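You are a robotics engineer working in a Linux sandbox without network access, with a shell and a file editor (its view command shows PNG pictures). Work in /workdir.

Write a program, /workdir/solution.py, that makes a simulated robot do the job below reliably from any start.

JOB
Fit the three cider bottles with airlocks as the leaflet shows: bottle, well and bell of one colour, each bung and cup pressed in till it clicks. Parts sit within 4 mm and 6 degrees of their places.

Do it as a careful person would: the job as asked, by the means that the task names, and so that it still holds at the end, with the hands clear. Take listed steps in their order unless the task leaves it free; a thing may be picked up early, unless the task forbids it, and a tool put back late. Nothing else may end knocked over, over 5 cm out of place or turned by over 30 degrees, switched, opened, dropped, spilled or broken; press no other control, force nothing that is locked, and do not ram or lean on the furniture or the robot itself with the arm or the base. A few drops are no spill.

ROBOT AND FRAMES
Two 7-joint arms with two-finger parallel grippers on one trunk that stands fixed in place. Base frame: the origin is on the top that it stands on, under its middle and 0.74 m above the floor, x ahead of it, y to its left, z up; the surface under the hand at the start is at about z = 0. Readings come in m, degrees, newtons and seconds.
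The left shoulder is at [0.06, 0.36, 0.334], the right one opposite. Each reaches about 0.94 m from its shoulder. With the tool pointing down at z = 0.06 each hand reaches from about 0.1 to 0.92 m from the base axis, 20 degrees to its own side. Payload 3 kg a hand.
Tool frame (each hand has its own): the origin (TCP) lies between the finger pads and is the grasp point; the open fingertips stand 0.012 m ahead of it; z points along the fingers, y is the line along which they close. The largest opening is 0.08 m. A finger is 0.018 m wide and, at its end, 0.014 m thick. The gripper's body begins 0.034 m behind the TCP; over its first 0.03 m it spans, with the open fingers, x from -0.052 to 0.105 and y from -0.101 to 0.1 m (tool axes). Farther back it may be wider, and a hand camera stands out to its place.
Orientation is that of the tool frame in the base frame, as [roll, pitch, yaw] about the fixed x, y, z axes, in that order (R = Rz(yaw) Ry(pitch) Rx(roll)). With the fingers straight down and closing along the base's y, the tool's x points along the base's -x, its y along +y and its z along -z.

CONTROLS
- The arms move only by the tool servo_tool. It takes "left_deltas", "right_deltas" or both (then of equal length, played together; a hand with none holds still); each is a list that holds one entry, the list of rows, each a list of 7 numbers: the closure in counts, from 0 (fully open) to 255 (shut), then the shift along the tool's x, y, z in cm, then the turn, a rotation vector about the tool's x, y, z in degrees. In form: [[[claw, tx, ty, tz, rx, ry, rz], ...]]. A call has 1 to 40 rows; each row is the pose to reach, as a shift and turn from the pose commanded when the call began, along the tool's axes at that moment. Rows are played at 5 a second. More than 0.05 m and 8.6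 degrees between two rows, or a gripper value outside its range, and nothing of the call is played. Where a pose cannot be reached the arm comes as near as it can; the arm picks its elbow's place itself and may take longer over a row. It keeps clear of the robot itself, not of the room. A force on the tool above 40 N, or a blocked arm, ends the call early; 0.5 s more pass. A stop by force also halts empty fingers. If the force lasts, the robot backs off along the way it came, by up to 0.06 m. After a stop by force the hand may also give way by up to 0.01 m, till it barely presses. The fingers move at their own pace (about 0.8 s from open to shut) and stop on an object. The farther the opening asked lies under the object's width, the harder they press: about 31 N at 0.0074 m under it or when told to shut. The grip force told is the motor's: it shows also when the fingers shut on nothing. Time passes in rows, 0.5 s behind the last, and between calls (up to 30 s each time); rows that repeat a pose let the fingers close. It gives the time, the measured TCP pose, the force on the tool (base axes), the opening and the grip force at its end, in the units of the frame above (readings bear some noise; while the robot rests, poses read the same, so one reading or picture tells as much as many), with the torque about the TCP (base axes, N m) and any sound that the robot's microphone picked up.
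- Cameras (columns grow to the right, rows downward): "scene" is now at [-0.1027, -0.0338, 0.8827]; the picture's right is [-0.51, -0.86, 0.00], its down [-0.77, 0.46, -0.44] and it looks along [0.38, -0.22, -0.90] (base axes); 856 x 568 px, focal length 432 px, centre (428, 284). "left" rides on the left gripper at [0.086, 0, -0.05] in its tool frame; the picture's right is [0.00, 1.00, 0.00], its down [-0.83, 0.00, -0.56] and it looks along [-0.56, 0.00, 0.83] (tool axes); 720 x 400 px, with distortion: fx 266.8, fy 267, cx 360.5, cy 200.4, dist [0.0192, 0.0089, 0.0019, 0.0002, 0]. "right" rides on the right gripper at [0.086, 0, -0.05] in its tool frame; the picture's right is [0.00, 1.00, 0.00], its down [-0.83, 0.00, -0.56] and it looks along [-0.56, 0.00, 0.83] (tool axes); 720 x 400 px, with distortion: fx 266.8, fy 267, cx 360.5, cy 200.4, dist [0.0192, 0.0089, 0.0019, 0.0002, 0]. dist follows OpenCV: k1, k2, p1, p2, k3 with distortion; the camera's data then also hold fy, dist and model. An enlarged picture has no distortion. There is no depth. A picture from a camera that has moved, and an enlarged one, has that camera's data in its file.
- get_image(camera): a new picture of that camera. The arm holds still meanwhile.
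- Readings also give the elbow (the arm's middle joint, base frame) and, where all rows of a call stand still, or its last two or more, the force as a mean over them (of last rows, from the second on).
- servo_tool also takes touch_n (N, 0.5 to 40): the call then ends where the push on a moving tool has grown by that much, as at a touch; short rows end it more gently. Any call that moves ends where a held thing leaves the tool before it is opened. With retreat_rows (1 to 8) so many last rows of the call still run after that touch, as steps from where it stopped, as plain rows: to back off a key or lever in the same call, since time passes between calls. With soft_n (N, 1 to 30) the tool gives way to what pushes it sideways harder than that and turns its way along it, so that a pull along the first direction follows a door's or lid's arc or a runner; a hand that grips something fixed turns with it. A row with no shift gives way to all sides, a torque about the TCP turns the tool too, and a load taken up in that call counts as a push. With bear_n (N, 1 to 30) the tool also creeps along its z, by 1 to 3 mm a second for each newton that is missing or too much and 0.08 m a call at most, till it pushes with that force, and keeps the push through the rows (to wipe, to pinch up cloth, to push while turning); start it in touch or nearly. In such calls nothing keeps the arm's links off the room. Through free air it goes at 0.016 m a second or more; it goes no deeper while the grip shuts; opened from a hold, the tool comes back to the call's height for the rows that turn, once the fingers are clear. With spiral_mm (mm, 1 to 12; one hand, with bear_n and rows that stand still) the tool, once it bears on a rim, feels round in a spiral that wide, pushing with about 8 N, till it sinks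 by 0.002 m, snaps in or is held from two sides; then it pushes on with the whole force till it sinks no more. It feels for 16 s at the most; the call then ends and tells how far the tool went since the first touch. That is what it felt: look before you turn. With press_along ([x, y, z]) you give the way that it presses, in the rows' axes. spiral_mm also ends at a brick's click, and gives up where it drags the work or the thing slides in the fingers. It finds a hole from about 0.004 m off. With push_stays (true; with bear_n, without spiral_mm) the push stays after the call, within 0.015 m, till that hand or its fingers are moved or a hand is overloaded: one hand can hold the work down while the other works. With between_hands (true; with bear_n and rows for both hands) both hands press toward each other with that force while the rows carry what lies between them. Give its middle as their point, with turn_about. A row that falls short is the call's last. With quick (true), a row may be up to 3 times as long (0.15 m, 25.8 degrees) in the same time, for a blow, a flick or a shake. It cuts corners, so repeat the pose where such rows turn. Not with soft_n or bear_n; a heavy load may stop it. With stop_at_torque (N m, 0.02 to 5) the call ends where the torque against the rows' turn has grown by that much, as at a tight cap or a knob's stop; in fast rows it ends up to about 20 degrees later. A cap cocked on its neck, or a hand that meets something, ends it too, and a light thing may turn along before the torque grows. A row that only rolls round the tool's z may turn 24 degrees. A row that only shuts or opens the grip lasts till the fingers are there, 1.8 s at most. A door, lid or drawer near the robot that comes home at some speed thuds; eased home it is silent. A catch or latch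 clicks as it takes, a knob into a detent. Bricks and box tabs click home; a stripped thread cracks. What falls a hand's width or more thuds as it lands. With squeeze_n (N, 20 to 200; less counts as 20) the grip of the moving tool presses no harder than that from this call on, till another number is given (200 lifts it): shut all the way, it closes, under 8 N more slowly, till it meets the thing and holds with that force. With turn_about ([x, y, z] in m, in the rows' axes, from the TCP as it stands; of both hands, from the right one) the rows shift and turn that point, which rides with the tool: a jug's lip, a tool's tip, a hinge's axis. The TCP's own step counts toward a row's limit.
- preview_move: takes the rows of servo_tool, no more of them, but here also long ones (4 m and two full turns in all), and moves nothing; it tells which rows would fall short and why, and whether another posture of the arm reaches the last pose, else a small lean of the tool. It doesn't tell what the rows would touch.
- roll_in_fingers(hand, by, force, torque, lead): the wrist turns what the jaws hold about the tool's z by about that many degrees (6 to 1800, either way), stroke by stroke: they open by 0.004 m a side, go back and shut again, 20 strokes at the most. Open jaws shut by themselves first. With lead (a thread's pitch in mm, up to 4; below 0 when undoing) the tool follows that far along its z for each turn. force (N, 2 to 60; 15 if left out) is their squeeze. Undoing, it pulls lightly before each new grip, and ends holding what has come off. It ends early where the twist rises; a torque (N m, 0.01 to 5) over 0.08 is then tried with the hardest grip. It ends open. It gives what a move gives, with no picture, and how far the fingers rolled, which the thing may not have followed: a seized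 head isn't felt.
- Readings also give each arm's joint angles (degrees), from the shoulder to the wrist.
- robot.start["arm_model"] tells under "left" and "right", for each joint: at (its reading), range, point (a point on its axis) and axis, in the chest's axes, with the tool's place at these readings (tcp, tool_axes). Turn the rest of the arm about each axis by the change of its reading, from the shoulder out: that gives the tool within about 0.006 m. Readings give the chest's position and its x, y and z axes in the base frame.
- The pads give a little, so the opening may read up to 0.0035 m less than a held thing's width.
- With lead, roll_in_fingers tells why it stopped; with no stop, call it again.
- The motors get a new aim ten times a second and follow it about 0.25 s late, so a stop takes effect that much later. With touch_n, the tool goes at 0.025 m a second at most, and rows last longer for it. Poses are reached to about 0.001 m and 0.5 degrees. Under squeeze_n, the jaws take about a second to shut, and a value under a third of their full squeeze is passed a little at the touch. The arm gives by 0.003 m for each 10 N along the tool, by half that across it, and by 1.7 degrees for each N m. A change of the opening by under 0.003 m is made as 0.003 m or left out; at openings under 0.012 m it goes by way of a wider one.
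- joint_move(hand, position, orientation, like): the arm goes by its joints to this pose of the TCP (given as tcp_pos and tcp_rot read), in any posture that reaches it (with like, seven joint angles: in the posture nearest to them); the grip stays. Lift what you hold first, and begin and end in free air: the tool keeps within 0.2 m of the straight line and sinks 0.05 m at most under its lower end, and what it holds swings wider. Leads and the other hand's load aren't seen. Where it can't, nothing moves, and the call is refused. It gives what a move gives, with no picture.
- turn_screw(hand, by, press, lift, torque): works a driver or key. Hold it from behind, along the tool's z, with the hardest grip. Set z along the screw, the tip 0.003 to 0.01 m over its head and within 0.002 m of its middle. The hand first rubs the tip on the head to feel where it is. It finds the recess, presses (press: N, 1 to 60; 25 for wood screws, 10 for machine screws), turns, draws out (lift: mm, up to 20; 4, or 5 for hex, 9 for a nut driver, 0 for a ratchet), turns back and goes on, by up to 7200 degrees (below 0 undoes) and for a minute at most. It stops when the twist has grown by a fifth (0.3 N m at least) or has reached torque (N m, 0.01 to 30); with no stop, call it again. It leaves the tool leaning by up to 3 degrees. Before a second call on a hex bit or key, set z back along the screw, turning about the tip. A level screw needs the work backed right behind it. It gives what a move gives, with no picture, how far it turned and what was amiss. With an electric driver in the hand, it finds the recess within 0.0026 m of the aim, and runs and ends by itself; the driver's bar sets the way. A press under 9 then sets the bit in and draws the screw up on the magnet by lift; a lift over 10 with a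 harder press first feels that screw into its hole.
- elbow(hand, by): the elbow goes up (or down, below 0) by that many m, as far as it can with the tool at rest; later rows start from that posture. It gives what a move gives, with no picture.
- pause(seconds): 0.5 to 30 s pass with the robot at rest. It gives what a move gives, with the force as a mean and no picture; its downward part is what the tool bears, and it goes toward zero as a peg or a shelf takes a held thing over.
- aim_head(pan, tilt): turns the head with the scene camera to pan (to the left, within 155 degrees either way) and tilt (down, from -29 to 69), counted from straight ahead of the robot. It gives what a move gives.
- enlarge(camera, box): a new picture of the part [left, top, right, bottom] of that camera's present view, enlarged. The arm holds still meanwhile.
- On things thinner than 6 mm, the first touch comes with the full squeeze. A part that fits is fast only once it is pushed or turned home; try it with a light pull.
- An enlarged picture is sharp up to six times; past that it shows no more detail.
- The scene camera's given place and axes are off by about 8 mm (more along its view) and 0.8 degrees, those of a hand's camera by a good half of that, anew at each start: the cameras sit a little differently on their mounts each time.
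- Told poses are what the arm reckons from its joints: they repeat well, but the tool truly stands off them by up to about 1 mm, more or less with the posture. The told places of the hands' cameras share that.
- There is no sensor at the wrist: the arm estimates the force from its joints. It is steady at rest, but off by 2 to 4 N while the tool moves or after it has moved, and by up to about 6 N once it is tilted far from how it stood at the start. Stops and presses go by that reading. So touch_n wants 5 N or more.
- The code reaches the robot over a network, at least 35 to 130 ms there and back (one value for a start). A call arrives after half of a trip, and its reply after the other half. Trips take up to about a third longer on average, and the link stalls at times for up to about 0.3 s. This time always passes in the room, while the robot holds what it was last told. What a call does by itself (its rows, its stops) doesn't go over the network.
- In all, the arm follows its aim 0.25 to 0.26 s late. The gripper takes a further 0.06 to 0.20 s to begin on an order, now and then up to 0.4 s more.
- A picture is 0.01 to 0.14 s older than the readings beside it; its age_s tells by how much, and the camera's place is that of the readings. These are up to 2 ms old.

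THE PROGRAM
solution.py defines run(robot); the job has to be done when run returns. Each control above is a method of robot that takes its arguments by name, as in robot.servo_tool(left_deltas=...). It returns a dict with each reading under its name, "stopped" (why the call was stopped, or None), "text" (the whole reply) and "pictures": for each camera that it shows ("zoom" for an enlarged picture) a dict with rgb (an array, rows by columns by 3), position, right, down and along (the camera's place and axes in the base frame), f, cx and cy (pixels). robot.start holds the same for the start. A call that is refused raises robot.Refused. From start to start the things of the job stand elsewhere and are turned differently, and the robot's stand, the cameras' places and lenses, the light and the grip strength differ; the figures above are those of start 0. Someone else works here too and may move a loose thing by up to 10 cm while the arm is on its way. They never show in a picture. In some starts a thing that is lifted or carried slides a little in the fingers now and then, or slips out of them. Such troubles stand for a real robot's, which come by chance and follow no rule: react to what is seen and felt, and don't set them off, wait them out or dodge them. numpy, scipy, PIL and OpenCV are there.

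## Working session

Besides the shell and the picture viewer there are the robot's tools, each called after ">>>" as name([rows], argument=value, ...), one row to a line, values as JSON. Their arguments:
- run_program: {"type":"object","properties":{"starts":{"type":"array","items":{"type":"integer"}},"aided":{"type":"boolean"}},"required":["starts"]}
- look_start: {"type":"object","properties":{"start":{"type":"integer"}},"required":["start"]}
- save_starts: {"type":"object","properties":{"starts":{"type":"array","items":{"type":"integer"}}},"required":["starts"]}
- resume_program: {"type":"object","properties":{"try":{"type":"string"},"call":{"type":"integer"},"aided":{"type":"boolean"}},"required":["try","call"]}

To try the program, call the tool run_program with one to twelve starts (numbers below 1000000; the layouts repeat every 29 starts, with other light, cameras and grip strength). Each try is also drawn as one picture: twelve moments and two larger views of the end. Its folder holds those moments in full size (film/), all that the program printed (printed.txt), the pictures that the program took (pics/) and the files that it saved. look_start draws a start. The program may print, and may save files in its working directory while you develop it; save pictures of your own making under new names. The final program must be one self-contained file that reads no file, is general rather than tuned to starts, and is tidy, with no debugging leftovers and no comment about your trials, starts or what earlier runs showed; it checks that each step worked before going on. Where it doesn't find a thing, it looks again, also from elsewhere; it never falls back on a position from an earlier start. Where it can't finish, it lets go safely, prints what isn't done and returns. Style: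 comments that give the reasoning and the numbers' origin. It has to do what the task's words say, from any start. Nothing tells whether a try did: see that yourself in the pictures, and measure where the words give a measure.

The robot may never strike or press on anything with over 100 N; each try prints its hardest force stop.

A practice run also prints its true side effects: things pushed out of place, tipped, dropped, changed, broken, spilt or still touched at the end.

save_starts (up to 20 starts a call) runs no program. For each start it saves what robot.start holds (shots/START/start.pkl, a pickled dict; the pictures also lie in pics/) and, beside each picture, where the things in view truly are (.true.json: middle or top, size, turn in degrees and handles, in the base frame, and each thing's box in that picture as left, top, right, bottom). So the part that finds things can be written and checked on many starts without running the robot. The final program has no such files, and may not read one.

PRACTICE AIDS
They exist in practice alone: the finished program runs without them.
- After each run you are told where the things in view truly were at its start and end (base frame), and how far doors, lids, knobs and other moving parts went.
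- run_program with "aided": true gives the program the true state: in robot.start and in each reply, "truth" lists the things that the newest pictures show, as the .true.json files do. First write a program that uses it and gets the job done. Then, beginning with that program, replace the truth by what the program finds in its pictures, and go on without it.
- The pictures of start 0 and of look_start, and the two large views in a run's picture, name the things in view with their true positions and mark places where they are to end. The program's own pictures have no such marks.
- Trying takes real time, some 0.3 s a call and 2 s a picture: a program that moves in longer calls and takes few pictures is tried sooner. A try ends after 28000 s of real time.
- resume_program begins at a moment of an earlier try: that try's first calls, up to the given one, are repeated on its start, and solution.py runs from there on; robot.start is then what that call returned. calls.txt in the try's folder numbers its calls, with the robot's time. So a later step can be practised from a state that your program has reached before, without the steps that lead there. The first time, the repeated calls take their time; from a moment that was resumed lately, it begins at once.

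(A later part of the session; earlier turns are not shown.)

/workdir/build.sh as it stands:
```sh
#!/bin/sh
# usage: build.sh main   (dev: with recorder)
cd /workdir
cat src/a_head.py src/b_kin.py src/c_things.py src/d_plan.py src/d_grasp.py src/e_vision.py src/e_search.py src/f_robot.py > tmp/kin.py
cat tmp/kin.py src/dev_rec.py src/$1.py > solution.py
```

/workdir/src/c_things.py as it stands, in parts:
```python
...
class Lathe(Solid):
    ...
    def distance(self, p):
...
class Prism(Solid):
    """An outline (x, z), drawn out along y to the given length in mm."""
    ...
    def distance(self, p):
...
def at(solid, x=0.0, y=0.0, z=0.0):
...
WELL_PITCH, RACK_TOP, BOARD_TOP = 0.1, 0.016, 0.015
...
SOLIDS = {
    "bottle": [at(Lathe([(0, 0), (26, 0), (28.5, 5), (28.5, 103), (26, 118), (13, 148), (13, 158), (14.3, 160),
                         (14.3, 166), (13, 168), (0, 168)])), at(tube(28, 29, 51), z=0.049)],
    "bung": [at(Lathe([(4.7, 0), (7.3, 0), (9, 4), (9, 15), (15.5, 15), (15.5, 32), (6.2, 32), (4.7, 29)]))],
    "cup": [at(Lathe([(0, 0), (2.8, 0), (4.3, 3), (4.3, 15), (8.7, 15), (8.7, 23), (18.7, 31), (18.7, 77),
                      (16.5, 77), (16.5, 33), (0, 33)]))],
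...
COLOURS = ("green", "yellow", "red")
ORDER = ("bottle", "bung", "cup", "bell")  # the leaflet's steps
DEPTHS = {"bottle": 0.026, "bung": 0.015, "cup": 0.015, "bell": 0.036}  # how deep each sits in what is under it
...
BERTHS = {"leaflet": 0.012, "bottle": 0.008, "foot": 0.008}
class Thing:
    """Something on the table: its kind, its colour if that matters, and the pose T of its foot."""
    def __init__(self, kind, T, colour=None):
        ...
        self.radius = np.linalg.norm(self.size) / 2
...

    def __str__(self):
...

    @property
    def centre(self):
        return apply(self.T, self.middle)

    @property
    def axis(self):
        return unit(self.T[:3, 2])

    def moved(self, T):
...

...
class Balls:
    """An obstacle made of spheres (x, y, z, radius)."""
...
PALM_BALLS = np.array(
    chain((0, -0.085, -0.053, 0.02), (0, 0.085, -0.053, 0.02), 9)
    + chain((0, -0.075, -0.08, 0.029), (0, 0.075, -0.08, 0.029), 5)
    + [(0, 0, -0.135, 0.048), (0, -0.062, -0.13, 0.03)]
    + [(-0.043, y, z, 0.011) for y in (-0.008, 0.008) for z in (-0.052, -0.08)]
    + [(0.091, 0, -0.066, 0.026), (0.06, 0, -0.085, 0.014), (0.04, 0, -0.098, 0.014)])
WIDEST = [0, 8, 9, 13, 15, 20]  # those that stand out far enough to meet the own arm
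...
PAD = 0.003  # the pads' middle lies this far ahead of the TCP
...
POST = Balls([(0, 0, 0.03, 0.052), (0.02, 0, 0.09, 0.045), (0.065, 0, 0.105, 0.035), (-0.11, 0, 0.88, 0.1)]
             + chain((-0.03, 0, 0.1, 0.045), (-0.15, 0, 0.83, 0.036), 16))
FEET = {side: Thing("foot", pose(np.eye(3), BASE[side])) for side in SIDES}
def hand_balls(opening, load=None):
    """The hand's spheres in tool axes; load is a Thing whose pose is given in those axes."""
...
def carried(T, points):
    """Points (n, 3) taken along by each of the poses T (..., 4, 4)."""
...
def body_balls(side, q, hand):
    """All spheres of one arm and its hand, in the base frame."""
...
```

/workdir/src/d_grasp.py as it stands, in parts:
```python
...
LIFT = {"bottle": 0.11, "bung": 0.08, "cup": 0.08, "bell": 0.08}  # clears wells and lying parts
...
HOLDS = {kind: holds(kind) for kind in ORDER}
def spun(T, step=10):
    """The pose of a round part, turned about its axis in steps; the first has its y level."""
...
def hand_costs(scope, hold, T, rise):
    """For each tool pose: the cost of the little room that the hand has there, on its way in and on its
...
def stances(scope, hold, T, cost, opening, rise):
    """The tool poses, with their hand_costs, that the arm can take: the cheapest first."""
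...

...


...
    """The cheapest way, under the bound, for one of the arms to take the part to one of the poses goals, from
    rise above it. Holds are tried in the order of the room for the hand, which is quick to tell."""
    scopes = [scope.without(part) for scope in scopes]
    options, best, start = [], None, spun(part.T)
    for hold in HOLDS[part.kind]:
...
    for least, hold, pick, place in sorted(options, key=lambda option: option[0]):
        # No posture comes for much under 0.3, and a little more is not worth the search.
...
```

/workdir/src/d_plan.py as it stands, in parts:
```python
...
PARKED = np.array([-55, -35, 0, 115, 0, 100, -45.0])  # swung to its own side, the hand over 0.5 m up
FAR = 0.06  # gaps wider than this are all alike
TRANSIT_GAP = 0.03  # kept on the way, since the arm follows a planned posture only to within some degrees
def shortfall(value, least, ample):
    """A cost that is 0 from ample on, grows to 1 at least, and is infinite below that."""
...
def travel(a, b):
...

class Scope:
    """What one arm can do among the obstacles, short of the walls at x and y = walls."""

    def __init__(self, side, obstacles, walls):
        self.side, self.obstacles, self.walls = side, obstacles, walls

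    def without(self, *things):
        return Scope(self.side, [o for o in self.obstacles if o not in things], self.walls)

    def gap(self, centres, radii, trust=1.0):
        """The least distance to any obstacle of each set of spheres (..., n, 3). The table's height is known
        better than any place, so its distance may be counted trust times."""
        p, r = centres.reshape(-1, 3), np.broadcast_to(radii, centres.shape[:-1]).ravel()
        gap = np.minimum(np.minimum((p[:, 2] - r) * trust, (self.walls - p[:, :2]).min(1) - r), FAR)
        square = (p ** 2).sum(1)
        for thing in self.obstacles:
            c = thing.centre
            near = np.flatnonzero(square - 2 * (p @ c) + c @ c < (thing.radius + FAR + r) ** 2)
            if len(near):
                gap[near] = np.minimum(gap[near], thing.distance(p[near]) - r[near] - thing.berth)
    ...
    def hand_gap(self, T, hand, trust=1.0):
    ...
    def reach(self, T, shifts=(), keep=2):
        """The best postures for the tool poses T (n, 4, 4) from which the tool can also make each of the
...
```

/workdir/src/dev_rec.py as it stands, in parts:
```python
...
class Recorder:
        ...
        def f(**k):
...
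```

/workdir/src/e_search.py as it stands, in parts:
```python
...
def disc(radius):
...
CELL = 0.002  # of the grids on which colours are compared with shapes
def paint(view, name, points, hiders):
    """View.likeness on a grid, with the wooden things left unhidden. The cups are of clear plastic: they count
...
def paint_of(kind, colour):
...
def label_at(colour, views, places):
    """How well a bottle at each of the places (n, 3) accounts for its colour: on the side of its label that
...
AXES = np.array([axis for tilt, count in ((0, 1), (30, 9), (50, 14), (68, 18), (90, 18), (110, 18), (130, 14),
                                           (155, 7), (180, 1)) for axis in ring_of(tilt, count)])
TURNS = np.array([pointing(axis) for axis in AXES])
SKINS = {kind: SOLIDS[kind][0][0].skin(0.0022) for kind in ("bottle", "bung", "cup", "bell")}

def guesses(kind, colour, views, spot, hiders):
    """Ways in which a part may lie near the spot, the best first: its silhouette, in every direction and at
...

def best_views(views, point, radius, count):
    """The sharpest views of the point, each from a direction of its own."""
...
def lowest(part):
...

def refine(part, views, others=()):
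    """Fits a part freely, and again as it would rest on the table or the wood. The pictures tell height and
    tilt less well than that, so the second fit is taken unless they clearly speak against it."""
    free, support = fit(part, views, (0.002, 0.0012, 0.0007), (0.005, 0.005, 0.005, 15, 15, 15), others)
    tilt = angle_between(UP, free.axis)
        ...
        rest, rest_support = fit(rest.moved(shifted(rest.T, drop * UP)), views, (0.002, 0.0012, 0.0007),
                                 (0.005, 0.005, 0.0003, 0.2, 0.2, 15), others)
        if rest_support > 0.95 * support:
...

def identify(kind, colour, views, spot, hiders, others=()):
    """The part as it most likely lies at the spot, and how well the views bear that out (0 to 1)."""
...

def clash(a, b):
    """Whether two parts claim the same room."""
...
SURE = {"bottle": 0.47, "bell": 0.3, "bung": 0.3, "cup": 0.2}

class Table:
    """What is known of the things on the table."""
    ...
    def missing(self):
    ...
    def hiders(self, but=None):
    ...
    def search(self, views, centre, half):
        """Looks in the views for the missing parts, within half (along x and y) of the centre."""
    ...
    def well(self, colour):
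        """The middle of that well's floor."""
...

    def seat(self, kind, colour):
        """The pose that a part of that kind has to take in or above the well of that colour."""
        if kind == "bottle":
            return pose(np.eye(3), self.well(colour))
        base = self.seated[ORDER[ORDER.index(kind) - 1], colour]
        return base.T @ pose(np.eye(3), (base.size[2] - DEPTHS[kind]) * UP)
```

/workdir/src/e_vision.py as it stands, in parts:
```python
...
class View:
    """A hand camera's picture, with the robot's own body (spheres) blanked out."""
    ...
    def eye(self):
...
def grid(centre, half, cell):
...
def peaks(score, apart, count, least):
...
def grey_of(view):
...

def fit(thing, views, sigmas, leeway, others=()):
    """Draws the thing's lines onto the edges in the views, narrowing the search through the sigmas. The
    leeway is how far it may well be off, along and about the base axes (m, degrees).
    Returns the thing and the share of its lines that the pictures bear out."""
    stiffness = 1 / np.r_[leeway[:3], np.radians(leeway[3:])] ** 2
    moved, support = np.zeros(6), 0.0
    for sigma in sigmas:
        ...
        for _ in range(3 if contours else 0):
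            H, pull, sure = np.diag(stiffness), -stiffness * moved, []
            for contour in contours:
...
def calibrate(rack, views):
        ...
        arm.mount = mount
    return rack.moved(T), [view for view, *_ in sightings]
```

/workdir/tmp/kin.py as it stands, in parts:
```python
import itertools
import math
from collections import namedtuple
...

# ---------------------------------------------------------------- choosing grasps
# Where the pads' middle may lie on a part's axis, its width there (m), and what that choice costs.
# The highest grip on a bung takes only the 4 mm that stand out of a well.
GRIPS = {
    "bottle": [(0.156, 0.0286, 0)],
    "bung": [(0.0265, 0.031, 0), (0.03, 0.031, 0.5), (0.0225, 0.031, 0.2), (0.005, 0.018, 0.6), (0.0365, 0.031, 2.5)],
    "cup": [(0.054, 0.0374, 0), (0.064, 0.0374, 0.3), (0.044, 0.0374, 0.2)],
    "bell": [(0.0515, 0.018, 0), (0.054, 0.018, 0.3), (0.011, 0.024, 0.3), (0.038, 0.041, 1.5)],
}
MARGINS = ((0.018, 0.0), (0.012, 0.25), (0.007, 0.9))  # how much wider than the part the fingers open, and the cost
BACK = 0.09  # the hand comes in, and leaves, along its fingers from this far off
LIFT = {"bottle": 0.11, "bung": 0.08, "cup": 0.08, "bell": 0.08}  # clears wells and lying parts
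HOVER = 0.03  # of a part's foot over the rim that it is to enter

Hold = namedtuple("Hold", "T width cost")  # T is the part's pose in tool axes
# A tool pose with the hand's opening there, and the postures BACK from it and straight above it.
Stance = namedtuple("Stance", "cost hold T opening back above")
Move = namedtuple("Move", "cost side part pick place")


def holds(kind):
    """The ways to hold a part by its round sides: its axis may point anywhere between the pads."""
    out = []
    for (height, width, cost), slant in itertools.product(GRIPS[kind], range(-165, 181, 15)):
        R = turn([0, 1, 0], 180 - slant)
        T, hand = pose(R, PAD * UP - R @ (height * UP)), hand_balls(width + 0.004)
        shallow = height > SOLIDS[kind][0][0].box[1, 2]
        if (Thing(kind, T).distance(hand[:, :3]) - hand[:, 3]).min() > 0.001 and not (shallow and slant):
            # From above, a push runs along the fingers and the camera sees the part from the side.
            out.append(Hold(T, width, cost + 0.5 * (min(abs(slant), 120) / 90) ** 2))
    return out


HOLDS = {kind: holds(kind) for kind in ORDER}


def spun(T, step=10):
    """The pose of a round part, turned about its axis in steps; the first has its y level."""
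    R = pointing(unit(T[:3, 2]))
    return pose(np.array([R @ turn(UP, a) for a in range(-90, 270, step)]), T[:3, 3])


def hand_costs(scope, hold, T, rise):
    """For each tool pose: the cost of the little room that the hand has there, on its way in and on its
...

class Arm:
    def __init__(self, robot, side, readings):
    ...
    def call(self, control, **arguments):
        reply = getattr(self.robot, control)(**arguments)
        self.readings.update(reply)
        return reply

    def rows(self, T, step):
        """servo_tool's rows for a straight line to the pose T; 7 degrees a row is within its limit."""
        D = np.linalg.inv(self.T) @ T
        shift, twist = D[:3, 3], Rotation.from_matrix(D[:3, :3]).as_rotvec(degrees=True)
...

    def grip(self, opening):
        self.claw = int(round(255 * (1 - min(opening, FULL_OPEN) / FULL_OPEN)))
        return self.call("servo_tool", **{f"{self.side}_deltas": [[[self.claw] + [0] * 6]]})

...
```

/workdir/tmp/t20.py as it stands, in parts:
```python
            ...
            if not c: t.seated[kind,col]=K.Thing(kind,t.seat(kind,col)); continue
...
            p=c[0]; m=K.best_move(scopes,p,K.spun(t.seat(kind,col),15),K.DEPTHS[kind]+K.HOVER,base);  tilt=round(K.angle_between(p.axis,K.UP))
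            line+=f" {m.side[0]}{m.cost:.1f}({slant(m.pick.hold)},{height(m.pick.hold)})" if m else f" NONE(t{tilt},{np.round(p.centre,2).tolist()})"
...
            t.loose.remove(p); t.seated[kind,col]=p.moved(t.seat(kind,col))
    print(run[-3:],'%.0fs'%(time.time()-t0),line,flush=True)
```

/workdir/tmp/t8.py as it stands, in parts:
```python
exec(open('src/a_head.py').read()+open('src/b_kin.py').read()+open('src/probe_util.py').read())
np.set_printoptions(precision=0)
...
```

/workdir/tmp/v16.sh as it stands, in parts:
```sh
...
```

```bash
cd /workdir
python - <<'E'
s=open('src/d_grasp.py').read()
s=s.replace('''def best_move(scopes, part, goals, rise, bound=np.inf):
    """The cheapest way, under the bound, for one of the arms to take the part to one of the poses goals, from
    rise above it. Holds are tried in the order of the room for the hand, which is quick to tell."""
    scopes = [scope.without(part) for scope in scopes]
''','''def placing(scope, hold, goals, rise, base):
    """The tool poses that put a held part at the goals, with their hand_costs. The hand has to come very near
    to the base that takes the part; that is safe, as the part is aimed at it."""
    T = goals @ np.linalg.inv(hold.T)
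    cost, opening = hand_costs(scope.without(base), hold, T, rise)
    if base is not None:
        hand = hand_balls(hold.width)
        cost = cost + shortfall((base.distance(apply(T[0], hand[:, :3])) - hand[:, 3]).min(), 0.001, 0.003)
    return T, cost, opening


def best_move(scopes, part, goals, rise, base=None, bound=np.inf):
    """The cheapest way, under the bound, for one of the arms to take the part to one of the poses goals, from
    rise above it. Holds are tried in the order of the room for the hand, which is quick to tell."""
    scopes = [scope.without(part) for scope in scopes]
''')
s=s.replace('''        picks, places = start @ np.linalg.inv(hold.T), goals @ np.linalg.inv(hold.T)
        pick = hand_costs(scopes[0], hold, picks, LIFT[part.kind])
        if np.isfinite(pick[0]).any():
            place = hand_costs(scopes[0], hold, places, rise)
            options.append((hold.cost + pick[0].min() + place[0].min(), hold, (picks, *pick), (places, *place)))
''','''        T = start @ np.linalg.inv(hold.T)
        pick = T, *hand_costs(scopes[0], hold, T, LIFT[part.kind])
        if np.isfinite(pick[1]).any():
            place = placing(scopes[0], hold, goals, rise, base)
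            options.append((hold.cost + pick[1].min() + place[1].min(), hold, pick, place))
''')
open('src/d_grasp.py','w').write(s)
s=open('src/c_things.py').read()
s=s.replace("        self.berth = BERTHS.get(kind, 0.0)\n","        self.berth = BERTHS.get(kind, 0.0) if T[2, 3] < RACK_TOP / 2 else 0.0  # a well keeps a bottle from toppling\n")
open('src/c_things.py','w').write(s)
s=open('tmp/t20.py').read()
s=s.replace("K.DEPTHS[kind]+K.HOVER);","K.DEPTHS[kind]+K.HOVER,base); ").replace("            p=c[0];","            base=t.seated.get((K.ORDER[K.ORDER.index(kind)-1],col))\n            p=c[0];")
s=s.replace("            t.loose.remove(p)","""            if not m and len(sys.argv)>3:
                print(run[-3:],kind,col,tilt,np.round(p.centre,2))
                for sc in scopes:
                    sc=sc.without(p); A={};B={}
                    for h in K.HOLDS[kind]:
                        T=K.spun(p.T)@np.linalg.inv(h.T); hc=K.hand_costs(sc,h,T,0.08); n=np.isfinite(hc[0]).sum()
                        if n: A.setdefault(slant(h),[]).append(f"{n}/{len(K.stances(sc,h,T,*hc,0.08))}")
                        pl=K.placing(sc,h,K.spun(t.seat(kind,col),15),K.DEPTHS[kind]+K.HOVER,base); n=np.isfinite(pl[1]).sum()
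                        if n: B.setdefault(slant(h),[]).append(f"{n}/{len(K.stances(sc,h,*pl,0.05))}")
                    print('  ',sc.side,'pick',*[f'{k}:{v[0]}' for k,v in sorted(A.items())]); print('     place',*[f'{k}:{v[0]}' for k,v in sorted(B.items())])
            t.loose.remove(p)""")
open('tmp/t20.py','w').write(s)
E
./build.sh p9; export OMP_NUM_THREADS=1 OPENBLAS_NUM_THREADS=1; python tmp/t20.py 6 8 x
```

```text
122 cup yellow 90 [ 0.27 -0.43  0.03]
   left pick
     place -90:14/4 -75:14/8 -60:13/15 -45:17/32 -30:21/39 -15:24/48 0:24/48 15:24/47 30:24/45 45:18/33 60:17/22 75:18/15 90:15/4 105:6/0 120:2/0
   right pick
     place -90:14/10 -75:15/16 -60:18/21 -45:22/24 -30:24/29 -15:24/39 0:24/48 15:24/39 30:24/32 45:24/30 60:24/25 75:21/21 90:15/10 105:6/0 120:2/0
122 cup red 90 [ 0.44 -0.22  0.02]
   left pick -105:3/2 -90:2/4 120:1/0
     place -90:6/0 -75:6/0 -60:5/2 -45:6/4 -30:9/14 -15:10/20 0:16/32 15:17/34 30:12/19 45:6/4 60:5/2 75:6/0 90:6/0 105:7/0 120:8/0
   right pick -105:3/0 -90:2/0 120:1/2
     place -90:8/8 -75:8/9 -60:10/11 -45:12/13 -30:21/18 -15:21/16 0:24/0 15:24/22 30:24/26 45:15/14 60:11/11 75:8/9 90:8/8 105:8/8 120:8/0
122 bell green 0 [ 0.17 -0.27  0.03]
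   left pick
     place -105:13/6 -90:13/8 -75:15/17 -60:21/25 -45:21/38 -30:21/42 -15:24/48 0:24/48 15:24/48 30:24/48 45:24/43 60:21/32 75:15/18 90:13/8 105:13/6
   right pick 0:3/0
     place -105:13/1 -90:13/9 -75:15/17 -60:21/31 -45:21/31 -30:21/41 -15:24/48 0:24/48 15:24/48 30:24/47 45:24/37 60:21/28 75:15/16 90:13/9 105:13/3
122 17s  | bot l0.7(15,156) l0.6(0,156) r0.7(-30,156) | bun l5.8(15,26) r0.6(30,26) r0.4(0,26) | cup NONE(t90,[0.27, -0.43, 0.03]) NONE(t90,[0.44, -0.22, 0.02]) r1.5(-45,54) | bel r0.7(0,52) r10.1(-90,38) NONE(t0,[0.17, -0.27, 0.03])
124 cup yellow 90 [ 0.26 -0.46  0.03]
   left pick
     place -90:16/4 -75:15/6 -60:15/20 -45:22/36 -30:24/46 -15:24/48 0:24/48 15:24/48 30:24/48 45:24/40 60:19/32 75:19/10 90:16/4 105:5/2 120:1/0
   right pick
     place -90:16/10 -75:18/15 -60:18/24 -45:22/34 -30:24/36 -15:24/48 0:24/48 15:24/48 30:24/36 45:24/39 60:24/27 75:24/21 90:16/10 105:5/0 120:1/0
124 cup red 90 [ 0.18 -0.27  0.02]
   left pick
     place -90:6/0 -75:6/0 -60:6/4 -45:8/8 -30:13/26 -15:18/36 0:24/48 15:24/47 30:18/32 45:8/8 60:6/4 75:6/0 90:6/0 105:7/0 120:9/2
   right pick
     place -90:7/8 -75:9/10 -60:11/10 -45:15/13 -30:21/19 -15:21/21 0:24/48 15:24/30 30:24/27 45:15/14 60:13/10 75:9/10 90:7/8 105:7/6 120:9/0
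124 16s  | bot r0.6(-15,156) l0.5(0,156) r0.6(-15,156) | bun l0.8(0,26) r0.8(-30,26) r0.7(-30,26) | cup NONE(t90,[0.26, -0.46, 0.03]) NONE(t90,[0.18, -0.27, 0.02]) l4.2(-90,54) | bel r2.3(45,54) r1.1(75,52) r0.6(-15,52)
```

```bash
cd /workdir; cat src/p6.py src/p7.py | cut -c1-220; grep -v "^left_\|^right_" runs/011_start1/printed.txt | cut -c1-200 | tail -42
```

```text
def run(robot):
    p = P(robot); rng = np.random.default_rng(1); log = []
    for side in SIDES:
        p.sv(side, shifted(p.T(side), [0, 0, 0.15]))
    q = np.array([0, -60, 0, 100, 0, 70, 0.0]); p.jm('left', frames('left', q)[6], q)
    for i in range(70):
        q0 = p.q('right'); size = (10, 25, 45, 70)[i % 4]
        for _ in range(20000):
            q = q0 + rng.uniform(-size, size, 7) + 0.25 * (np.array([0, -10, 0, 110, 0, 80, -40]) - q0) * size / 70
            if (np.minimum(q - Q_LOW, Q_HIGH - q) < 8).any(): continue
            F = frames('right', q0 + np.linspace(0, 1, 12)[:, None] * (q - q0))[:, 2:, :3, 3]
            if F[1:, :, 2].min() > 0.38 and F[-1, :, 0].max() < 0.65 and F[-1, -1, 0] > 0.25 and F[-1, :, 1].max() < -0.05 and frames('right', q)[6, 2, 2] < 0.2: break
        t0 = p.last['t']
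        try:
            p.jm('right', frames('right', q)[6], q); log.append((q0, q, p.q('right'), p.last['t'] - t0, extra(p.last)))
        except robot.Refused as e: log.append((q0, q, None, 0, str(e)))
        pickle.dump(log, open('log.pkl', 'wb'))
def run(robot):
    p = P(robot)
    for side in SIDES:
        p.sv(side, shifted(p.T(side), [0, 0, 0.15]))
    def steps(side, q, size):
        q = np.array(q, float); q0 = p.q(side); n = int(np.ceil(abs(q - q0).max() / size))
        for i in range(n):
            qi = q0 + (q - q0) * (i + 1) / n
            try: p.jm(side, frames(side, qi)[6], qi)
            except robot.Refused as e: print('REFUSED', qi, e)
    print('park in steps'); steps('left', [0, -60, 0, 100, 0, 70, 0.0], 15)
    for a, b in [([-18.6, 9.9, -27.2, 31.8, 29.5, 112.2, -127.7], [-59.9, 4.3, 2.2, 63.3, 55.4, 81.2, -175.8]),
                 ([23.1, -4.3, -52.8, 94.8, -55.4, 76.4, -37.4], [41.9, -47.2, -60.1, 104.7, -51.7, 24.5, 27.2]),
                 ([82.8, 6.5, -113.4, 110.8, 39., 164.8, -30.1], [36.8, 53.1, -98.1, 61.3, -39.2, 163.1, -70.1])]:
        print('--- to a'); steps('right', a, 40)
        D = np.linalg.inv(p.T('right')) @ frames('right', b)[6]
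        r = p.call('preview_move', True, right_deltas=[[[0] + [float(x) for x in np.r_[D[:3, 3] * 100, np.degrees(Rotation.from_matrix(D[:3, :3]).as_rotvec())]]]])
        print('--- to b'); steps('right', b, 15)
        print('--- back'); steps('right', a, 200)
        print('--- again'); steps('right', b, 200)
> servo_tool real 1.4 t 92.8 stopped None []
   q [ 31.6   1.9   7.6 154.7 107.6  82.1  22.1] p [0.2694 0.0482 0.2455] err mm [-0.284  -0.9206 -0.5   ] F [0.3, 1.0, 0.9] w 0.037 29.9
0.01 []
> servo_tool real 1.6 t 94.0 stopped None []
   q [ 31.6   2.2   7.6 154.5 107.6  82.1  22. ] p [0.2703 0.0493 0.2445] err mm [0.616  0.1794 0.5   ] F [-0.5, -2.1, -0.5] w 0.037 30.0
0.008 []
> servo_tool real 2.0 t 95.2 stopped None []
   q [ 31.5   2.9   7.6 154.2 107.1  82.3  21.7] p [0.2699 0.0492 0.2416] err mm [ 0.216   0.0794 -0.4   ] F [3.2, -2.1, 0.4] w 0.037 29.9
0.006 []
> servo_tool real 2.0 t 96.4 stopped None []
   q [ 31.6   3.    7.6 154.4 107.7  82.2  21.3] p [0.2696 0.0492 0.24  ] err mm [-0.084   0.0794  0.    ] F [2.5, 0.2, -1.3] w 0.037 30.1
0.004 []
> servo_tool real 2.1 t 97.5 stopped None []
   q [ 31.5   3.7   7.6 154.3 107.7  82.8  20.7] p [0.2695 0.0493 0.2379] err mm [-0.184   0.1794 -0.1   ] F [2.2, -1.1, 0.2] w 0.037 30.0
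0.002 []
> servo_tool real 2.3 t 98.7 stopped None []
   q [ 31.5   3.6   7.6 154.2 107.6  82.4  21. ] p [0.2697 0.0495 0.2376] err mm [0.016  0.3794 1.6   ] F [3.5, -0.6, 7.2] w 0.037 30.2
0.0 []
> servo_tool real 2.4 t 99.9 stopped None []
   q [ 31.4   3.8   7.6 154.2 107.5  82.7  20.8] p [0.27   0.0494 0.2374] err mm [0.316  0.2794 3.4   ] F [2.7, -0.3, 16.5] w 0.037 29.9
-0.0020000000000000018 []
> servo_tool real 2.3 t 101.1 stopped None []
   q [ 31.3   4.4   7.5 154.1 107.6  83.2  20.1] p [0.2701 0.0491 0.2356] err mm [ 0.416  -0.0206  3.6   ] F [1.5, -3.7, 25.9] w 0.037 29.9
-0.004 ['heard: snap']
> servo_tool real 1.6 t 102.2 stopped None []
   q [ 31.3   5.4   7.5 153.8 107.5  83.1  19.8] p [0.2699 0.0493 0.2301] err mm [0.216  0.1794 0.1   ] F [-0.4, -3.0, 27.7] w 0.037 30.1
-0.005999999999999998 []
> servo_tool real 1.7 t 103.4 stopped None []
   q [ 31.4   5.6   7.6 153.7 107.4  82.9  19.5] p [0.2698 0.0495 0.2281] err mm [0.116  0.3794 0.1   ] F [-0.2, -2.7, 26.6] w 0.037 30.0
-0.008 []
> servo_tool real 1.9 t 104.6 stopped None []
   q [ 31.3   5.7   7.6 153.6 107.3  82.9  19.5] p [0.2699 0.0496 0.2281] err mm [0.216  0.4794 2.1   ] F [-1.0, -4.4, 33.8] w 0.037 30.2
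-0.010000000000000002 []
> enlarge real 0.9 t None stopped None ['zoom']
> servo_tool real 1.4 t 105.5 stopped None []
   q [ 31.3   5.6   7.6 153.7 107.4  82.9  19.5] p [0.2699 0.0495 0.2281] err mm [ 0.  -0.1 -5. ] F [0.7, -1.6, 18.7] w 0.037 29.5
> servo_tool real 2.1 t 107.1 stopped None []
   q [ 31.3   5.7   7.6 153.7 107.4  82.9  19.5] p [0.2699 0.0495 0.2281] err mm [0. 0. 0.] F [1.5, -0.6, -0.8] w 0.0799 0.0
> servo_tool real 0.8 t 108.2 stopped None []
   q [ 25.8   2.3   2.7 157.   97.6  86.   20.8] p [ 0.289  -0.0091  0.2308] err mm [-1.2052 -1.8391 -5.2   ] F [0.8, 2.6, -0.7] w 0.0799 0.1
> get_image real 0.8 t None stopped None ['scene']
   truth airlock cup [0.269, 0.051, 0.225] 0
```

```bash
cd /workdir; python - <<'E'
s=open('src/a_head.py').read()
s=s.replace("import itertools\n","import heapq\nimport itertools\n"); open('src/a_head.py','w').write(s)
open('src/d_grasp.py','w').write('''
# ---------------------------------------------------------------- choosing grasps
# Where the pads' middle may lie on a part's axis, its width there (m), and what that choice costs.
# The highest grip on a bung takes only the 4 mm that stand out of a well.
GRIPS = {
    "bottle": [(0.156, 0.0286, 0)],
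    "bung": [(0.0265, 0.031, 0), (0.03, 0.031, 0.5), (0.0225, 0.031, 0.2), (0.005, 0.018, 0.6), (0.0365, 0.031, 2.5)],
    "cup": [(0.052, 0.0374, 0), (0.059, 0.0374, 0.15), (0.066, 0.0374, 0.35), (0.073, 0.0374, 0.9),
            (0.045, 0.0374, 0.1), (0.038, 0.0374, 0.4), (0.012, 0.0174, 0.6)],
    "bell": [(0.0515, 0.018, 0), (0.054, 0.018, 0.3), (0.011, 0.024, 0.3), (0.038, 0.041, 1.5)],
}
SHALLOW = ((0.0, 0.0), (0.005, 0.7))  # how far the pads' middle may stop short of the axis, and the cost
MARGINS = ((0.018, 0.0), (0.012, 0.25), (0.007, 0.9))  # how much wider than the part the fingers open, and the cost
BACK = 0.09  # the hand comes in, and leaves, along its fingers from this far off
LIFT = {"bottle": 0.11, "bung": 0.08, "cup": 0.08, "bell": 0.08}  # clears wells and lying parts
HOVER = 0.03  # of a part's foot over the rim that it is to enter

Hold = namedtuple("Hold", "T width cost")  # T is the part's pose in tool axes
# A tool pose with the hand's opening there, and the postures BACK from it and straight above it.
Stance = namedtuple("Stance", "cost hold T opening back above")
# The poses that will do for a part, the height that it comes down from, and the part that takes it, if any.
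Goal = namedtuple("Goal", "poses rise base")
Move = namedtuple("Move", "cost side part goal pick place")


def holds(kind):
    """The ways to hold a part by its round sides: its axis may point anywhere between the pads."""
    out = []
    for (height, width, cost), (short, extra), slant in itertools.product(GRIPS[kind], SHALLOW, range(-165, 181, 15)):
        R = turn([0, 1, 0], 180 - slant)
        T, hand = pose(R, (PAD + short) * UP - R @ (height * UP)), hand_balls(width + 0.004)
        rim_only = height > SOLIDS[kind][0][0].box[1, 2]
        if (rim_only and slant) or (short and (kind == "bottle" or not 40 < abs(slant) < 140)):
            continue
        if (Thing(kind, T).distance(hand[:, :3]) - hand[:, 3]).min() > 0.001:
            # From above, a push runs along the fingers and the camera sees the part from the side.
            out.append(Hold(T, width, cost + extra + 0.5 * (min(abs(slant), 120) / 90) ** 2))
    return out


HOLDS = {kind: holds(kind) for kind in ORDER}


def spun(T, step=10):
    """The pose of a round part, turned about its axis in steps; the first has its y level."""
    R = pointing(unit(T[:3, 2]))
    return pose(np.array([R @ turn(UP, a) for a in range(-90, 270, step)]), T[:3, 3])


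def hand_costs(scope, hold, T, rise):
    """For each tool pose: the cost of the little room that the hand has there, on its way in and on its
    way up, and the best opening."""
    cost, opening = np.full(len(T), np.inf), np.zeros(len(T))
    near = np.flatnonzero(carried(T, PALM_BALLS[WIDEST, :3])[..., 2].min(1) > 0.02)
    if len(near):
        way = np.array([shifted(T[near], z * UP) for z in (0, rise / 2, rise)])
        gap = scope.hand_gap(way, hand_balls(hold.width), 2).min(0)
        near, gap = near[gap > 0.0015], gap[gap > 0.0015]
    for margin, extra in MARGINS:
        near, gap = (near[cost[near] > extra], gap[cost[near] > extra]) if len(near) else (near, None)
        if len(near):
            way = np.array([shifted(T[near], -d * T[near, :3, 2]) for d in (0, 0.015, 0.04, BACK)])
            least = np.minimum(gap, scope.hand_gap(way, hand_balls(hold.width + margin), 2).min(0))
            value = extra + 3 * shortfall(least, 0.0015, 0.012)
            better = value < cost[near]
            cost[near[better]], opening[near[better]] = value[better], hold.width + margin
    return cost, opening


def picking(scope, hold, part, step=10):
    """The tool poses that take the part in that hold, with their hand_costs."""
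    T = spun(part.T, step) @ np.linalg.inv(hold.T)
    return T, *hand_costs(scope, hold, T, LIFT[part.kind])


def placing(scope, hold, goal):
    """The tool poses that put a held part at the goal, with their hand_costs. The fingers may come right up to
    the base: if they meet it in the last millimetres, the part is in, and can be pressed from above."""
    T = goal.poses @ np.linalg.inv(hold.T)
    cost, opening = hand_costs(scope.without(goal.base), hold, T, goal.rise)
    if goal.base is not None:
        hand = hand_balls(hold.width)
        cost = cost + 6 * shortfall((goal.base.distance(apply(T[0], hand[:, :3])) - hand[:, 3]).min(), -0.004, 0.003)
    return T, cost, opening


def stances(scope, hold, T, cost, opening, rise):
    """The tool poses, with their hand_costs, that the arm can take: the cheapest first."""
    fine = np.flatnonzero(np.isfinite(cost + scope.misgivings(T)))
    if not len(fine):
        return []
    index, effort, (_, back, above) = scope.reach(T[fine], [-BACK * T[fine, :3, 2], rise * UP])
    effort = effort + (cost + scope.misgivings(T))[fine[index]]
    return sorted((Stance(e, hold, T[k], opening[k], b, a) for k, e, b, a in zip(fine[index], effort, back, above)),
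                  key=lambda stance: stance.cost)


def best_move(scopes, part, goal, bound=np.inf):
    """The cheapest way, under the bound, for one of the arms to take the part to the goal, or None. The room
    for the hand is quick to tell, so the arm's postures are worked out only for holds that may still win."""
    scopes, best = [scope.without(part) for scope in scopes], None
    queue = [(hold.cost, k, hold, None, None) for k, hold in enumerate(HOLDS[part.kind])]
    heapq.heapify(queue)
    # Two postures cost about 0.6 at best; a move that is hardly cheaper is not worth the search.
    while queue and queue[0][0] + 0.6 < 0.85 * bound:
        _, k, hold, pick, place = heapq.heappop(queue)
        if pick is None:
            pick = picking(scopes[0], hold, part)
            if np.isfinite(pick[1]).any():
                place = placing(scopes[0], hold, goal)
                heapq.heappush(queue, (hold.cost + pick[1].min() + place[1].min(), k, hold, pick, place))
            continue
        for scope in scopes:
            picks = stances(scope, hold, *pick, LIFT[part.kind])[:6]
            places = stances(scope, hold, *place, goal.rise)[:12] if picks else []
            for a, b in itertools.product(picks, places):
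                cost = hold.cost + a.cost + b.cost + travel(a.above, b.above) / 250 + scope.delay
                if cost < bound:
                    best, bound = Move(cost, scope.side, part, goal, a, b), cost
    return best
''')
s=open('src/d_plan.py').read()
a=s.index('class Scope:'); b=s.index("    def gap(")
s=s[:a]+'''class Scope:
    """What one arm can do among the obstacles, while the other arm stands as the spheres other tell.
    The tool poses in failed have gone wrong before, and delay is the cost of bringing this arm into play."""

    def __init__(self, side, obstacles, other, failed=(), delay=0.0):
        self.side, self.obstacles, self.other, self.failed, self.delay = side, obstacles, other, failed, delay

    def without(self, *things):
        return Scope(self.side, [o for o in self.obstacles if o not in things], self.other, self.failed, self.delay)

    def misgivings(self, T):
        """A cost for tool poses that are much like one that has failed."""
        cost = np.zeros(len(T))
        for F in self.failed:
            alike = (T[:, :3, :3] * F[:3, :3]).sum((1, 2)) > 1 + 2 * math.cos(math.radians(25))
            cost += 3 * (alike & (np.linalg.norm(T[:, :3, 3] - F[:3, 3], axis=1) < 0.015))
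        return cost

'''+s[b:]
s=s.replace("(self.walls - p[:, :2])","(WALLS - p[:, :2])").replace("        for thing in self.obstacles:","        for thing in (POST, self.other, *self.obstacles):")
s=s.replace("FAR = 0.06 ","WALLS = np.array([0.76, 0.78])  # the room's walls stand beyond this x and y\nFAR = 0.06 ")
open('src/d_plan.py','w').write(s)

s=open('src/e_search.py').read()
a=s.index("def guesses"); b=s.index("def best_views")
s=s[:a]+'''def silhouette_scores(part, turns, centres, views, hiders):
    """How much more of its colour the views show within the part's silhouette than round it (at best 1),
    for each of the turns (n, 3, 3) with its middle at each of the centres (n, m, 3)."""
    spot, size, stray = centres.mean((0, 1)), 24, 16 if centres.shape[1] > 1 else 0
    skins = (SKINS[part.kind] - part.middle) @ np.swapaxes(turns, 1, 2)
    each, total = np.arange(len(turns))[:, None], np.zeros(centres.shape[:2])
    for view in views:
        # All is drawn on a plane through the spot, square to the line of sight.
        R, distance = pointing(unit(spot - view.eye)), np.linalg.norm(spot - view.eye)

        def cells(offsets):
            p = offsets @ R
            return np.rint(p[..., :2] * distance / (distance + p[..., 2:]) / CELL).astype(int)

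        seen = paint(view, paint_of(part.kind, part.colour), spot + grid(np.zeros(3), 40 * CELL, CELL) @ R.T, hiders)
        seen = np.nan_to_num(seen, nan=0.35)[40 - size - stray:41 + size + stray, 40 - size - stray:41 + size + stray]
        uv = np.clip(cells(skins) + size, 3, 2 * size - 3)
        inside = np.zeros((len(turns), 2 * size + 1, 2 * size + 1), np.uint8)
        inside[each, uv[..., 1], uv[..., 0]] = 1
        inside = cv2.morphologyEx(inside.reshape(-1, 2 * size + 1), cv2.MORPH_CLOSE, disc(1))
        band = cv2.dilate(inside, disc(3)) - inside
        inside, band = (mask.reshape(len(turns), -1).astype(np.float32) for mask in (inside, band))
        kernels = inside / inside.sum(1, keepdims=True) - band / band.sum(1, keepdims=True)
        windows = np.lib.stride_tricks.sliding_window_view(seen, (2 * size + 1,) * 2)
        scores = (kernels @ windows.reshape(-1, kernels.shape[1]).T).reshape(len(turns), *windows.shape[:2])
        uv = np.clip(cells(centres - spot) + stray, 0, 2 * stray)
        total += scores[each, uv[..., 1], uv[..., 0]] / len(views)
    return total


def guesses(part, views, spot, hiders):
    """The few likeliest ways in which the part may lie near the spot, from its silhouette in every direction."""
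    # It lies on the table, on the board or rack, or leans with one end on them.
    heights = np.array([0, 0.008, 0.016]) - ((SKINS[part.kind] - part.middle) @ TURNS[:, 2].T).min(0)[:, None]
    centres = grid(spot * [1, 1, 0], 0.016, CELL).reshape(-1, 3) + heights[..., None, None] * UP
    centres = centres.reshape(len(AXES), -1, 3)
    scores, out = silhouette_scores(part, TURNS, centres, views, hiders), []
    for k in np.argsort(-scores.max(1)):
        likely = scores[k].max() > max(0.15, scores.max() - 0.15)
        if likely and len(out) < 4 and all(angle_between(AXES[k], other.axis) > 35 for other in out):
            out.append(part.moved(pose(TURNS[k], centres[k, scores[k].argmax()] - TURNS[k] @ part.middle)))
    return out


'''+s[b:]
a=s.index("def identify"); b=s.index("def clash")
s=s[:a]+'''def identify(kind, colour, views, spot, hiders, known=None):
    """The part as it most likely lies at the spot, and how well the views bear that out (0 to 1).
    known is how it lay when last seen."""
    views, best = best_views(views, spot, 0.03, 4), (None, 0.0)
    part = Thing(kind, pose(np.eye(3), spot * [1, 1, 0]), colour)
    if views and kind == "bottle":
        part, support = fit(part, views, (0.008, 0.004, 0.002, 0.001, 0.0007), STANDING)
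        best = part, support * np.clip(4 * label_at(colour, views, part.centre[None])[0], 0, 1)
    elif views:
        for guess in guesses(part, views, spot, hiders) + ([known] if known else []):
            part, support = refine(guess, views)
            match = silhouette_scores(part, part.T[None, :3, :3], part.centre[None, None], views, hiders)[0, 0]
            best = max(best, (part, support * max(match, 0) ** 0.5), key=lambda found: found[1])
    return best


'''+s[b:]
s=s.replace("def refine(part, views, others=()):","def refine(part, views):").replace("15, 15, 15), others)","15, 15, 15))").replace("0.2, 0.2, 15), others)","0.2, 0.2, 15))")
a=s.index("    def seat(")
s=s[:a]+'''    def seat(self, kind, colour):
        """The pose that a part of that kind has to take at the well of that colour, and the part under it."""
        if kind == "bottle":
            return pose(np.eye(3), self.well(colour)), None
        under = ORDER[ORDER.index(kind) - 1]
        base = self.seated.get((under, colour)) or Thing(under, self.seat(under, colour)[0])
        return base.T @ pose(np.eye(3), (base.size[2] - DEPTHS[kind]) * UP), base

    def goal(self, kind, colour):
        T, base = self.seat(kind, colour)
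        return Goal(spun(T, 15), DEPTHS[kind] + HOVER, base)

    def foreseen(self, part, T):
        """The table as it will be once the steps before the part's are done, with the part at the pose T."""
        table, step = copy.copy(self), ORDER.index(part.kind)
        table.loose = [p for p in self.loose if p is not part and ORDER.index(p.kind) >= step] + [part.moved(T)]
        table.seated = {(kind, colour): Thing(kind, self.seat(kind, colour)[0])
                        for kind in ORDER[:step] for colour in COLOURS} | self.seated
        return table

    def free_spots(self, part):
        """Places to set a part down, the best first: roomy now and once the bottles are in, and near the rack.
        The bounds keep them within the stretch of table that the parts are laid out on."""
        points = grid([0.32, self.rack.centre[1], 0.03], (0.16, 0.54), 0.01)
        flat, room = points.reshape(-1, 3), []
        for thing in self.fixed + self.parts + [Thing("bottle", self.seat("bottle", c)[0]) for c in COLOURS]:
            if thing is not part:
                room.append(thing.distance(flat) / (0.13 if thing.size[2] > 0.1 else 0.075))
        room = np.min(room + [POST.distance(flat) / 0.13], 0).reshape(points.shape[:2])
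        score = np.minimum(room, 1) - 0.6 * np.linalg.norm(points - self.rack.centre, axis=-1) - 9 * (room < 0.55)
        return [points[spot] * [1, 1, 0] for spot in peaks(score, 8, 6, -1)]
'''
open('src/e_search.py','w').write(s)
s=open('src/a_head.py').read()
s=s.replace("import heapq\n","import copy\nimport heapq\n"); open('src/a_head.py','w').write(s)

s=open('src/e_vision.py').read()
s=s.replace('''def fit(thing, views, sigmas, leeway, others=()):''','''def fit(thing, views, sigmas, leeway, others=(), axes=np.eye(3)):''')
s=s.replace("along and about the base axes (m, degrees).","along and about the axes (m, degrees). The others may hide parts of it.")
s=s.replace("    stiffness = 1 / np.r_[leeway[:3], np.radians(leeway[3:])] ** 2\n","    axes = np.kron(np.eye(2), axes)\n    stiffness = axes / np.r_[leeway[:3], np.radians(leeway[3:])] ** 2 @ axes.T\n")
s=s.replace("H, pull, sure = np.diag(stiffness), -stiffness * moved, []","H, pull, sure = stiffness, -stiffness @ moved, []")
open('src/e_vision.py','w').write(s)
E
cat > src/g_job.py <<'E'

# ---------------------------------------------------------------- the job
# Where things may stand while they are not yet seen: bottles anywhere, the leaflet at the far side.
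SOLIDS["unseen"] = [at(Prism([(0, 0), (800, 0), (800, 270), (500, 270), (420, 170), (0, 170)], 2400))]
UNSEEN = Thing("unseen", np.eye(4))
WHOLE = (0, 0, WIDTH, HEIGHT)
TOUCH = 8  # N: clear of the 2 to 6 N by which the arm's estimate is off
PRESS = 33  # N: more than the 25 N that a push fit may need, less than the 40 N at which the robot stops
AWKWARD = 7.0  # a move that costs more than this is made in two, by way of a free spot, if that can be done


class Job:
    def __init__(self, robot):
        readings = dict(robot.start)
        self.robot, self.table = robot, None
        self.arms = {side: Arm(robot, side, readings) for side in SIDES}
        self.failed = {side: [] for side in SIDES}
        self.active = self.arms["left"]

    # ------------------------------------------------------------ moving about
    def other(self, arm):
        return self.arms[SIDES[1 - SIDES.index(arm.side)]]

    def scope(self, arm):
        other, table = self.other(arm), self.table
        things = table.fixed + table.parts if table else list(FEET.values())
        if not table or any(kind == "bottle" for kind, _ in table.missing()) and not arm.load:
            things = things + [UNSEEN]
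        return Scope(arm.side, things, Balls(body_balls(other.side, other.q, other.hand)), self.failed[arm.side])

    def scopes(self, table):
        """For planning: each arm's scope with the other one parked."""
        return [Scope(side, table.fixed + table.parts, Balls(body_balls(other, PARKED, hand_balls(FULL_OPEN))),
                      self.failed[side], 0.3 * (side != self.active.side)) for side, other in (SIDES, SIDES[::-1])]

    def go(self, arm, q):
        """Takes the arm to the posture, round the obstacles, with a bottle kept upright."""
        upright = arm.load.axis if arm.load and arm.load.kind == "bottle" else None
        route = self.scope(arm).route(arm.q, q, arm.hand, upright)
        if route is None:
            raise Trouble(f"no way is found for the {arm.side} arm")
        for posture in route:
            arm.swing(posture)

    def use(self, arm):
        """Parks the other arm, so that this one has the table to itself."""
        if travel(self.other(arm).q, PARKED) > 15:
            self.go(self.other(arm), PARKED)
        self.active = arm

    # ------------------------------------------------------------ looking
    def look(self, arm, box=WHOLE):
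        body = np.concatenate([body_balls(a.side, a.q, hand_balls(a.opening)) for a in self.arms.values()])
        return View(arm.picture(box), arm, body)

    def aim_camera(self, arm, eye, target, roll=0, spread=30):
        """Brings the arm's camera to the eye, turned within spread of the roll. Tells whether it could."""
        self.use(arm)
        rolls, scope = roll + np.arange(-spread, spread + 1, 15), self.scope(arm)
        T = looking(eye, target, rolls)
        index, cost, (q,) = scope.reach(T)
        cost = cost + abs(rolls[index] - roll) / spread + travel(q, arm.q) / 150
        cost = cost + shortfall(scope.hand_gap(T, arm.hand)[index], 0.02, 0.04)
        if not np.isfinite(cost).any():
            return False
        self.go(arm, q[np.argmin(cost)])
        return True

    def overlook(self, target, eye):
        """Views of the stretch of table round the target, by whichever arm can bring its camera to the eye."""
        for arm in sorted(self.arms.values(), key=lambda a: abs(BASE[a.side][1] - eye[1]) - 0.3 * (a is self.active)):
            if self.aim_camera(arm, eye, target, spread=90):
                return [self.look(arm), self.look(arm, arm.box_round(target, 0.12))]
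        return []

    def survey(self):
        """Finds the rack, sets both cameras by it, and finds everything else."""
        left, right = self.arms.values()
        found = None
        for y in (0.05, 0.3, -0.2):
            if not found and self.aim_camera(left, [0.3, y, 0.58], [0.28, y, 0]):
                views = [self.look(left)]
                left.grey = right.grey = grey_of(views[0])
                found = find_wells(views[0], [0.3, y], (0.25, 0.6))
        if not found:
            raise Trouble("the rack is not to be seen")
        rack, colours = found
        middle = rack.centre
        # From 0.58 m up, two stands for each arm cover the table. Two more, turned a quarter either way above
        # the rack, tell a camera's shift on its mount from its turn.
        for arm, way in ((left, 1), (right, -1)):
            first = len(views)
            for x, y in ((0.24, middle[1] + 0.38 * way), (0.36, middle[1] + 0.13 * way)):
                if self.aim_camera(arm, [x, y, 0.58], [0.28, y, 0]):
                    views += [self.look(arm, box) for box in (WHOLE, (180, 0, 540, 200), (180, 100, 540, 300))]
                    arm.grey = grey_of(views[first])
            for roll in (-75, 75):
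                if self.aim_camera(arm, middle + turn(UP, -roll) @ [0.06, 0, 0.34], middle, roll, 45):
                    views.append(self.look(arm, arm.box_round(middle, 0.17)))
        rack = calibrate(rack, views)
        flats = []
        for find in (find_leaflet, find_board):
            for x, y in ((0.2, 0.0), (0.4, -0.3), (0.4, 0.3), (None, None)):
                thing, support = find([view for view in views if view.f < 1.1 * FOCAL], rack)
                if support > 0.42:
                    flats.append(fit(thing, views, (0.0012, 0.0007), STANDING)[0])
                    break
                if x is None:
                    raise Trouble("the leaflet or the board is not to be seen")
                views += self.overlook(middle + [0.1, y, 0], np.array([x, middle[1] + y, 0.6]))
        self.table = Table(rack, colours, *flats)
        self.table.search(views, [0.3, middle[1]], (0.32, 0.64))

    def hunt(self, near=None):
        """Looks for missing parts until they are found: near the given place first, then along the foot of the
        leaflet, which hides pale cups from the survey, then over the whole table, from two sides each time."""
        table = self.table
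        places = [] if near is None else [near * [1, 1, 0]]
        places += [apply(table.leaflet.T, [-0.12, y, 0]) for y in (0.1, -0.1)]
        places += [np.array([x, table.rack.centre[1] + y, 0]) for y in (-0.2, -0.5, 0.1, 0.4) for x in (0.4, 0.17)]
        for place in places:
            views = []
            for offset in ([0.05, 0.07, 0.42], [0.02, -0.07, 0.46]):
                if table.missing():
                    views += self.overlook(place, place + offset)
                    table.search(views, place, (0.2, 0.3))

    def relocate(self, part, views):
        """Finds the part anew in close views, and puts what lies right beside it in its true place."""
        table = self.table
        found, score = identify(part.kind, part.colour, views, part.centre, table.hiders(part), part)
        table.loose.remove(part)
        if score < SURE[part.kind] or any(clash(found, other) for other in table.parts):
            raise Trouble(f"the {part} is no longer where it was", part.centre)
        for things in (table.loose, table.fixed):
            for k, thing in enumerate(things):
                if thing.kind not in ("rack", "foot") and thing.distance(found.centre[None])[0] < 0.06:
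                    leeway = (0.002, 0.002, 0.0002, 0.1, 0.1, 0.5 if things is table.fixed else 4)
                    seen, support = fit(thing, views, (0.0015, 0.0007), leeway, [found])
                    things[k] = seen if support > 0.4 else thing
        table.loose.append(found)
        return found

    def held(self, arm, view):
        """Measures how the part sits in the fingers. The pads keep its axis midway between them, but it may
        have slid, or turned about the line between them."""
        T, best = arm.T, (None, 0.0)
        for degrees, slid in itertools.product((0, 20, -20, 45, -45), (0, -0.007, 0.007)):
            change = np.r_[slid * arm.load.axis, 0, math.radians(degrees), 0]
            guess = arm.load.moved(T @ nudged(arm.load.T, change, PAD * UP))
            found = fit(guess, [view], (0.002, 0.001, 0.0005), (0.003, 0.0004, 0.003, 0.7, 8, 0.7), axes=T[:3, :3])
            best = max(best, found, key=lambda f: f[1] - 0.03 * (f is found and best[0] is not None))
            if best[1] > HELD[arm.load.kind]:
                break
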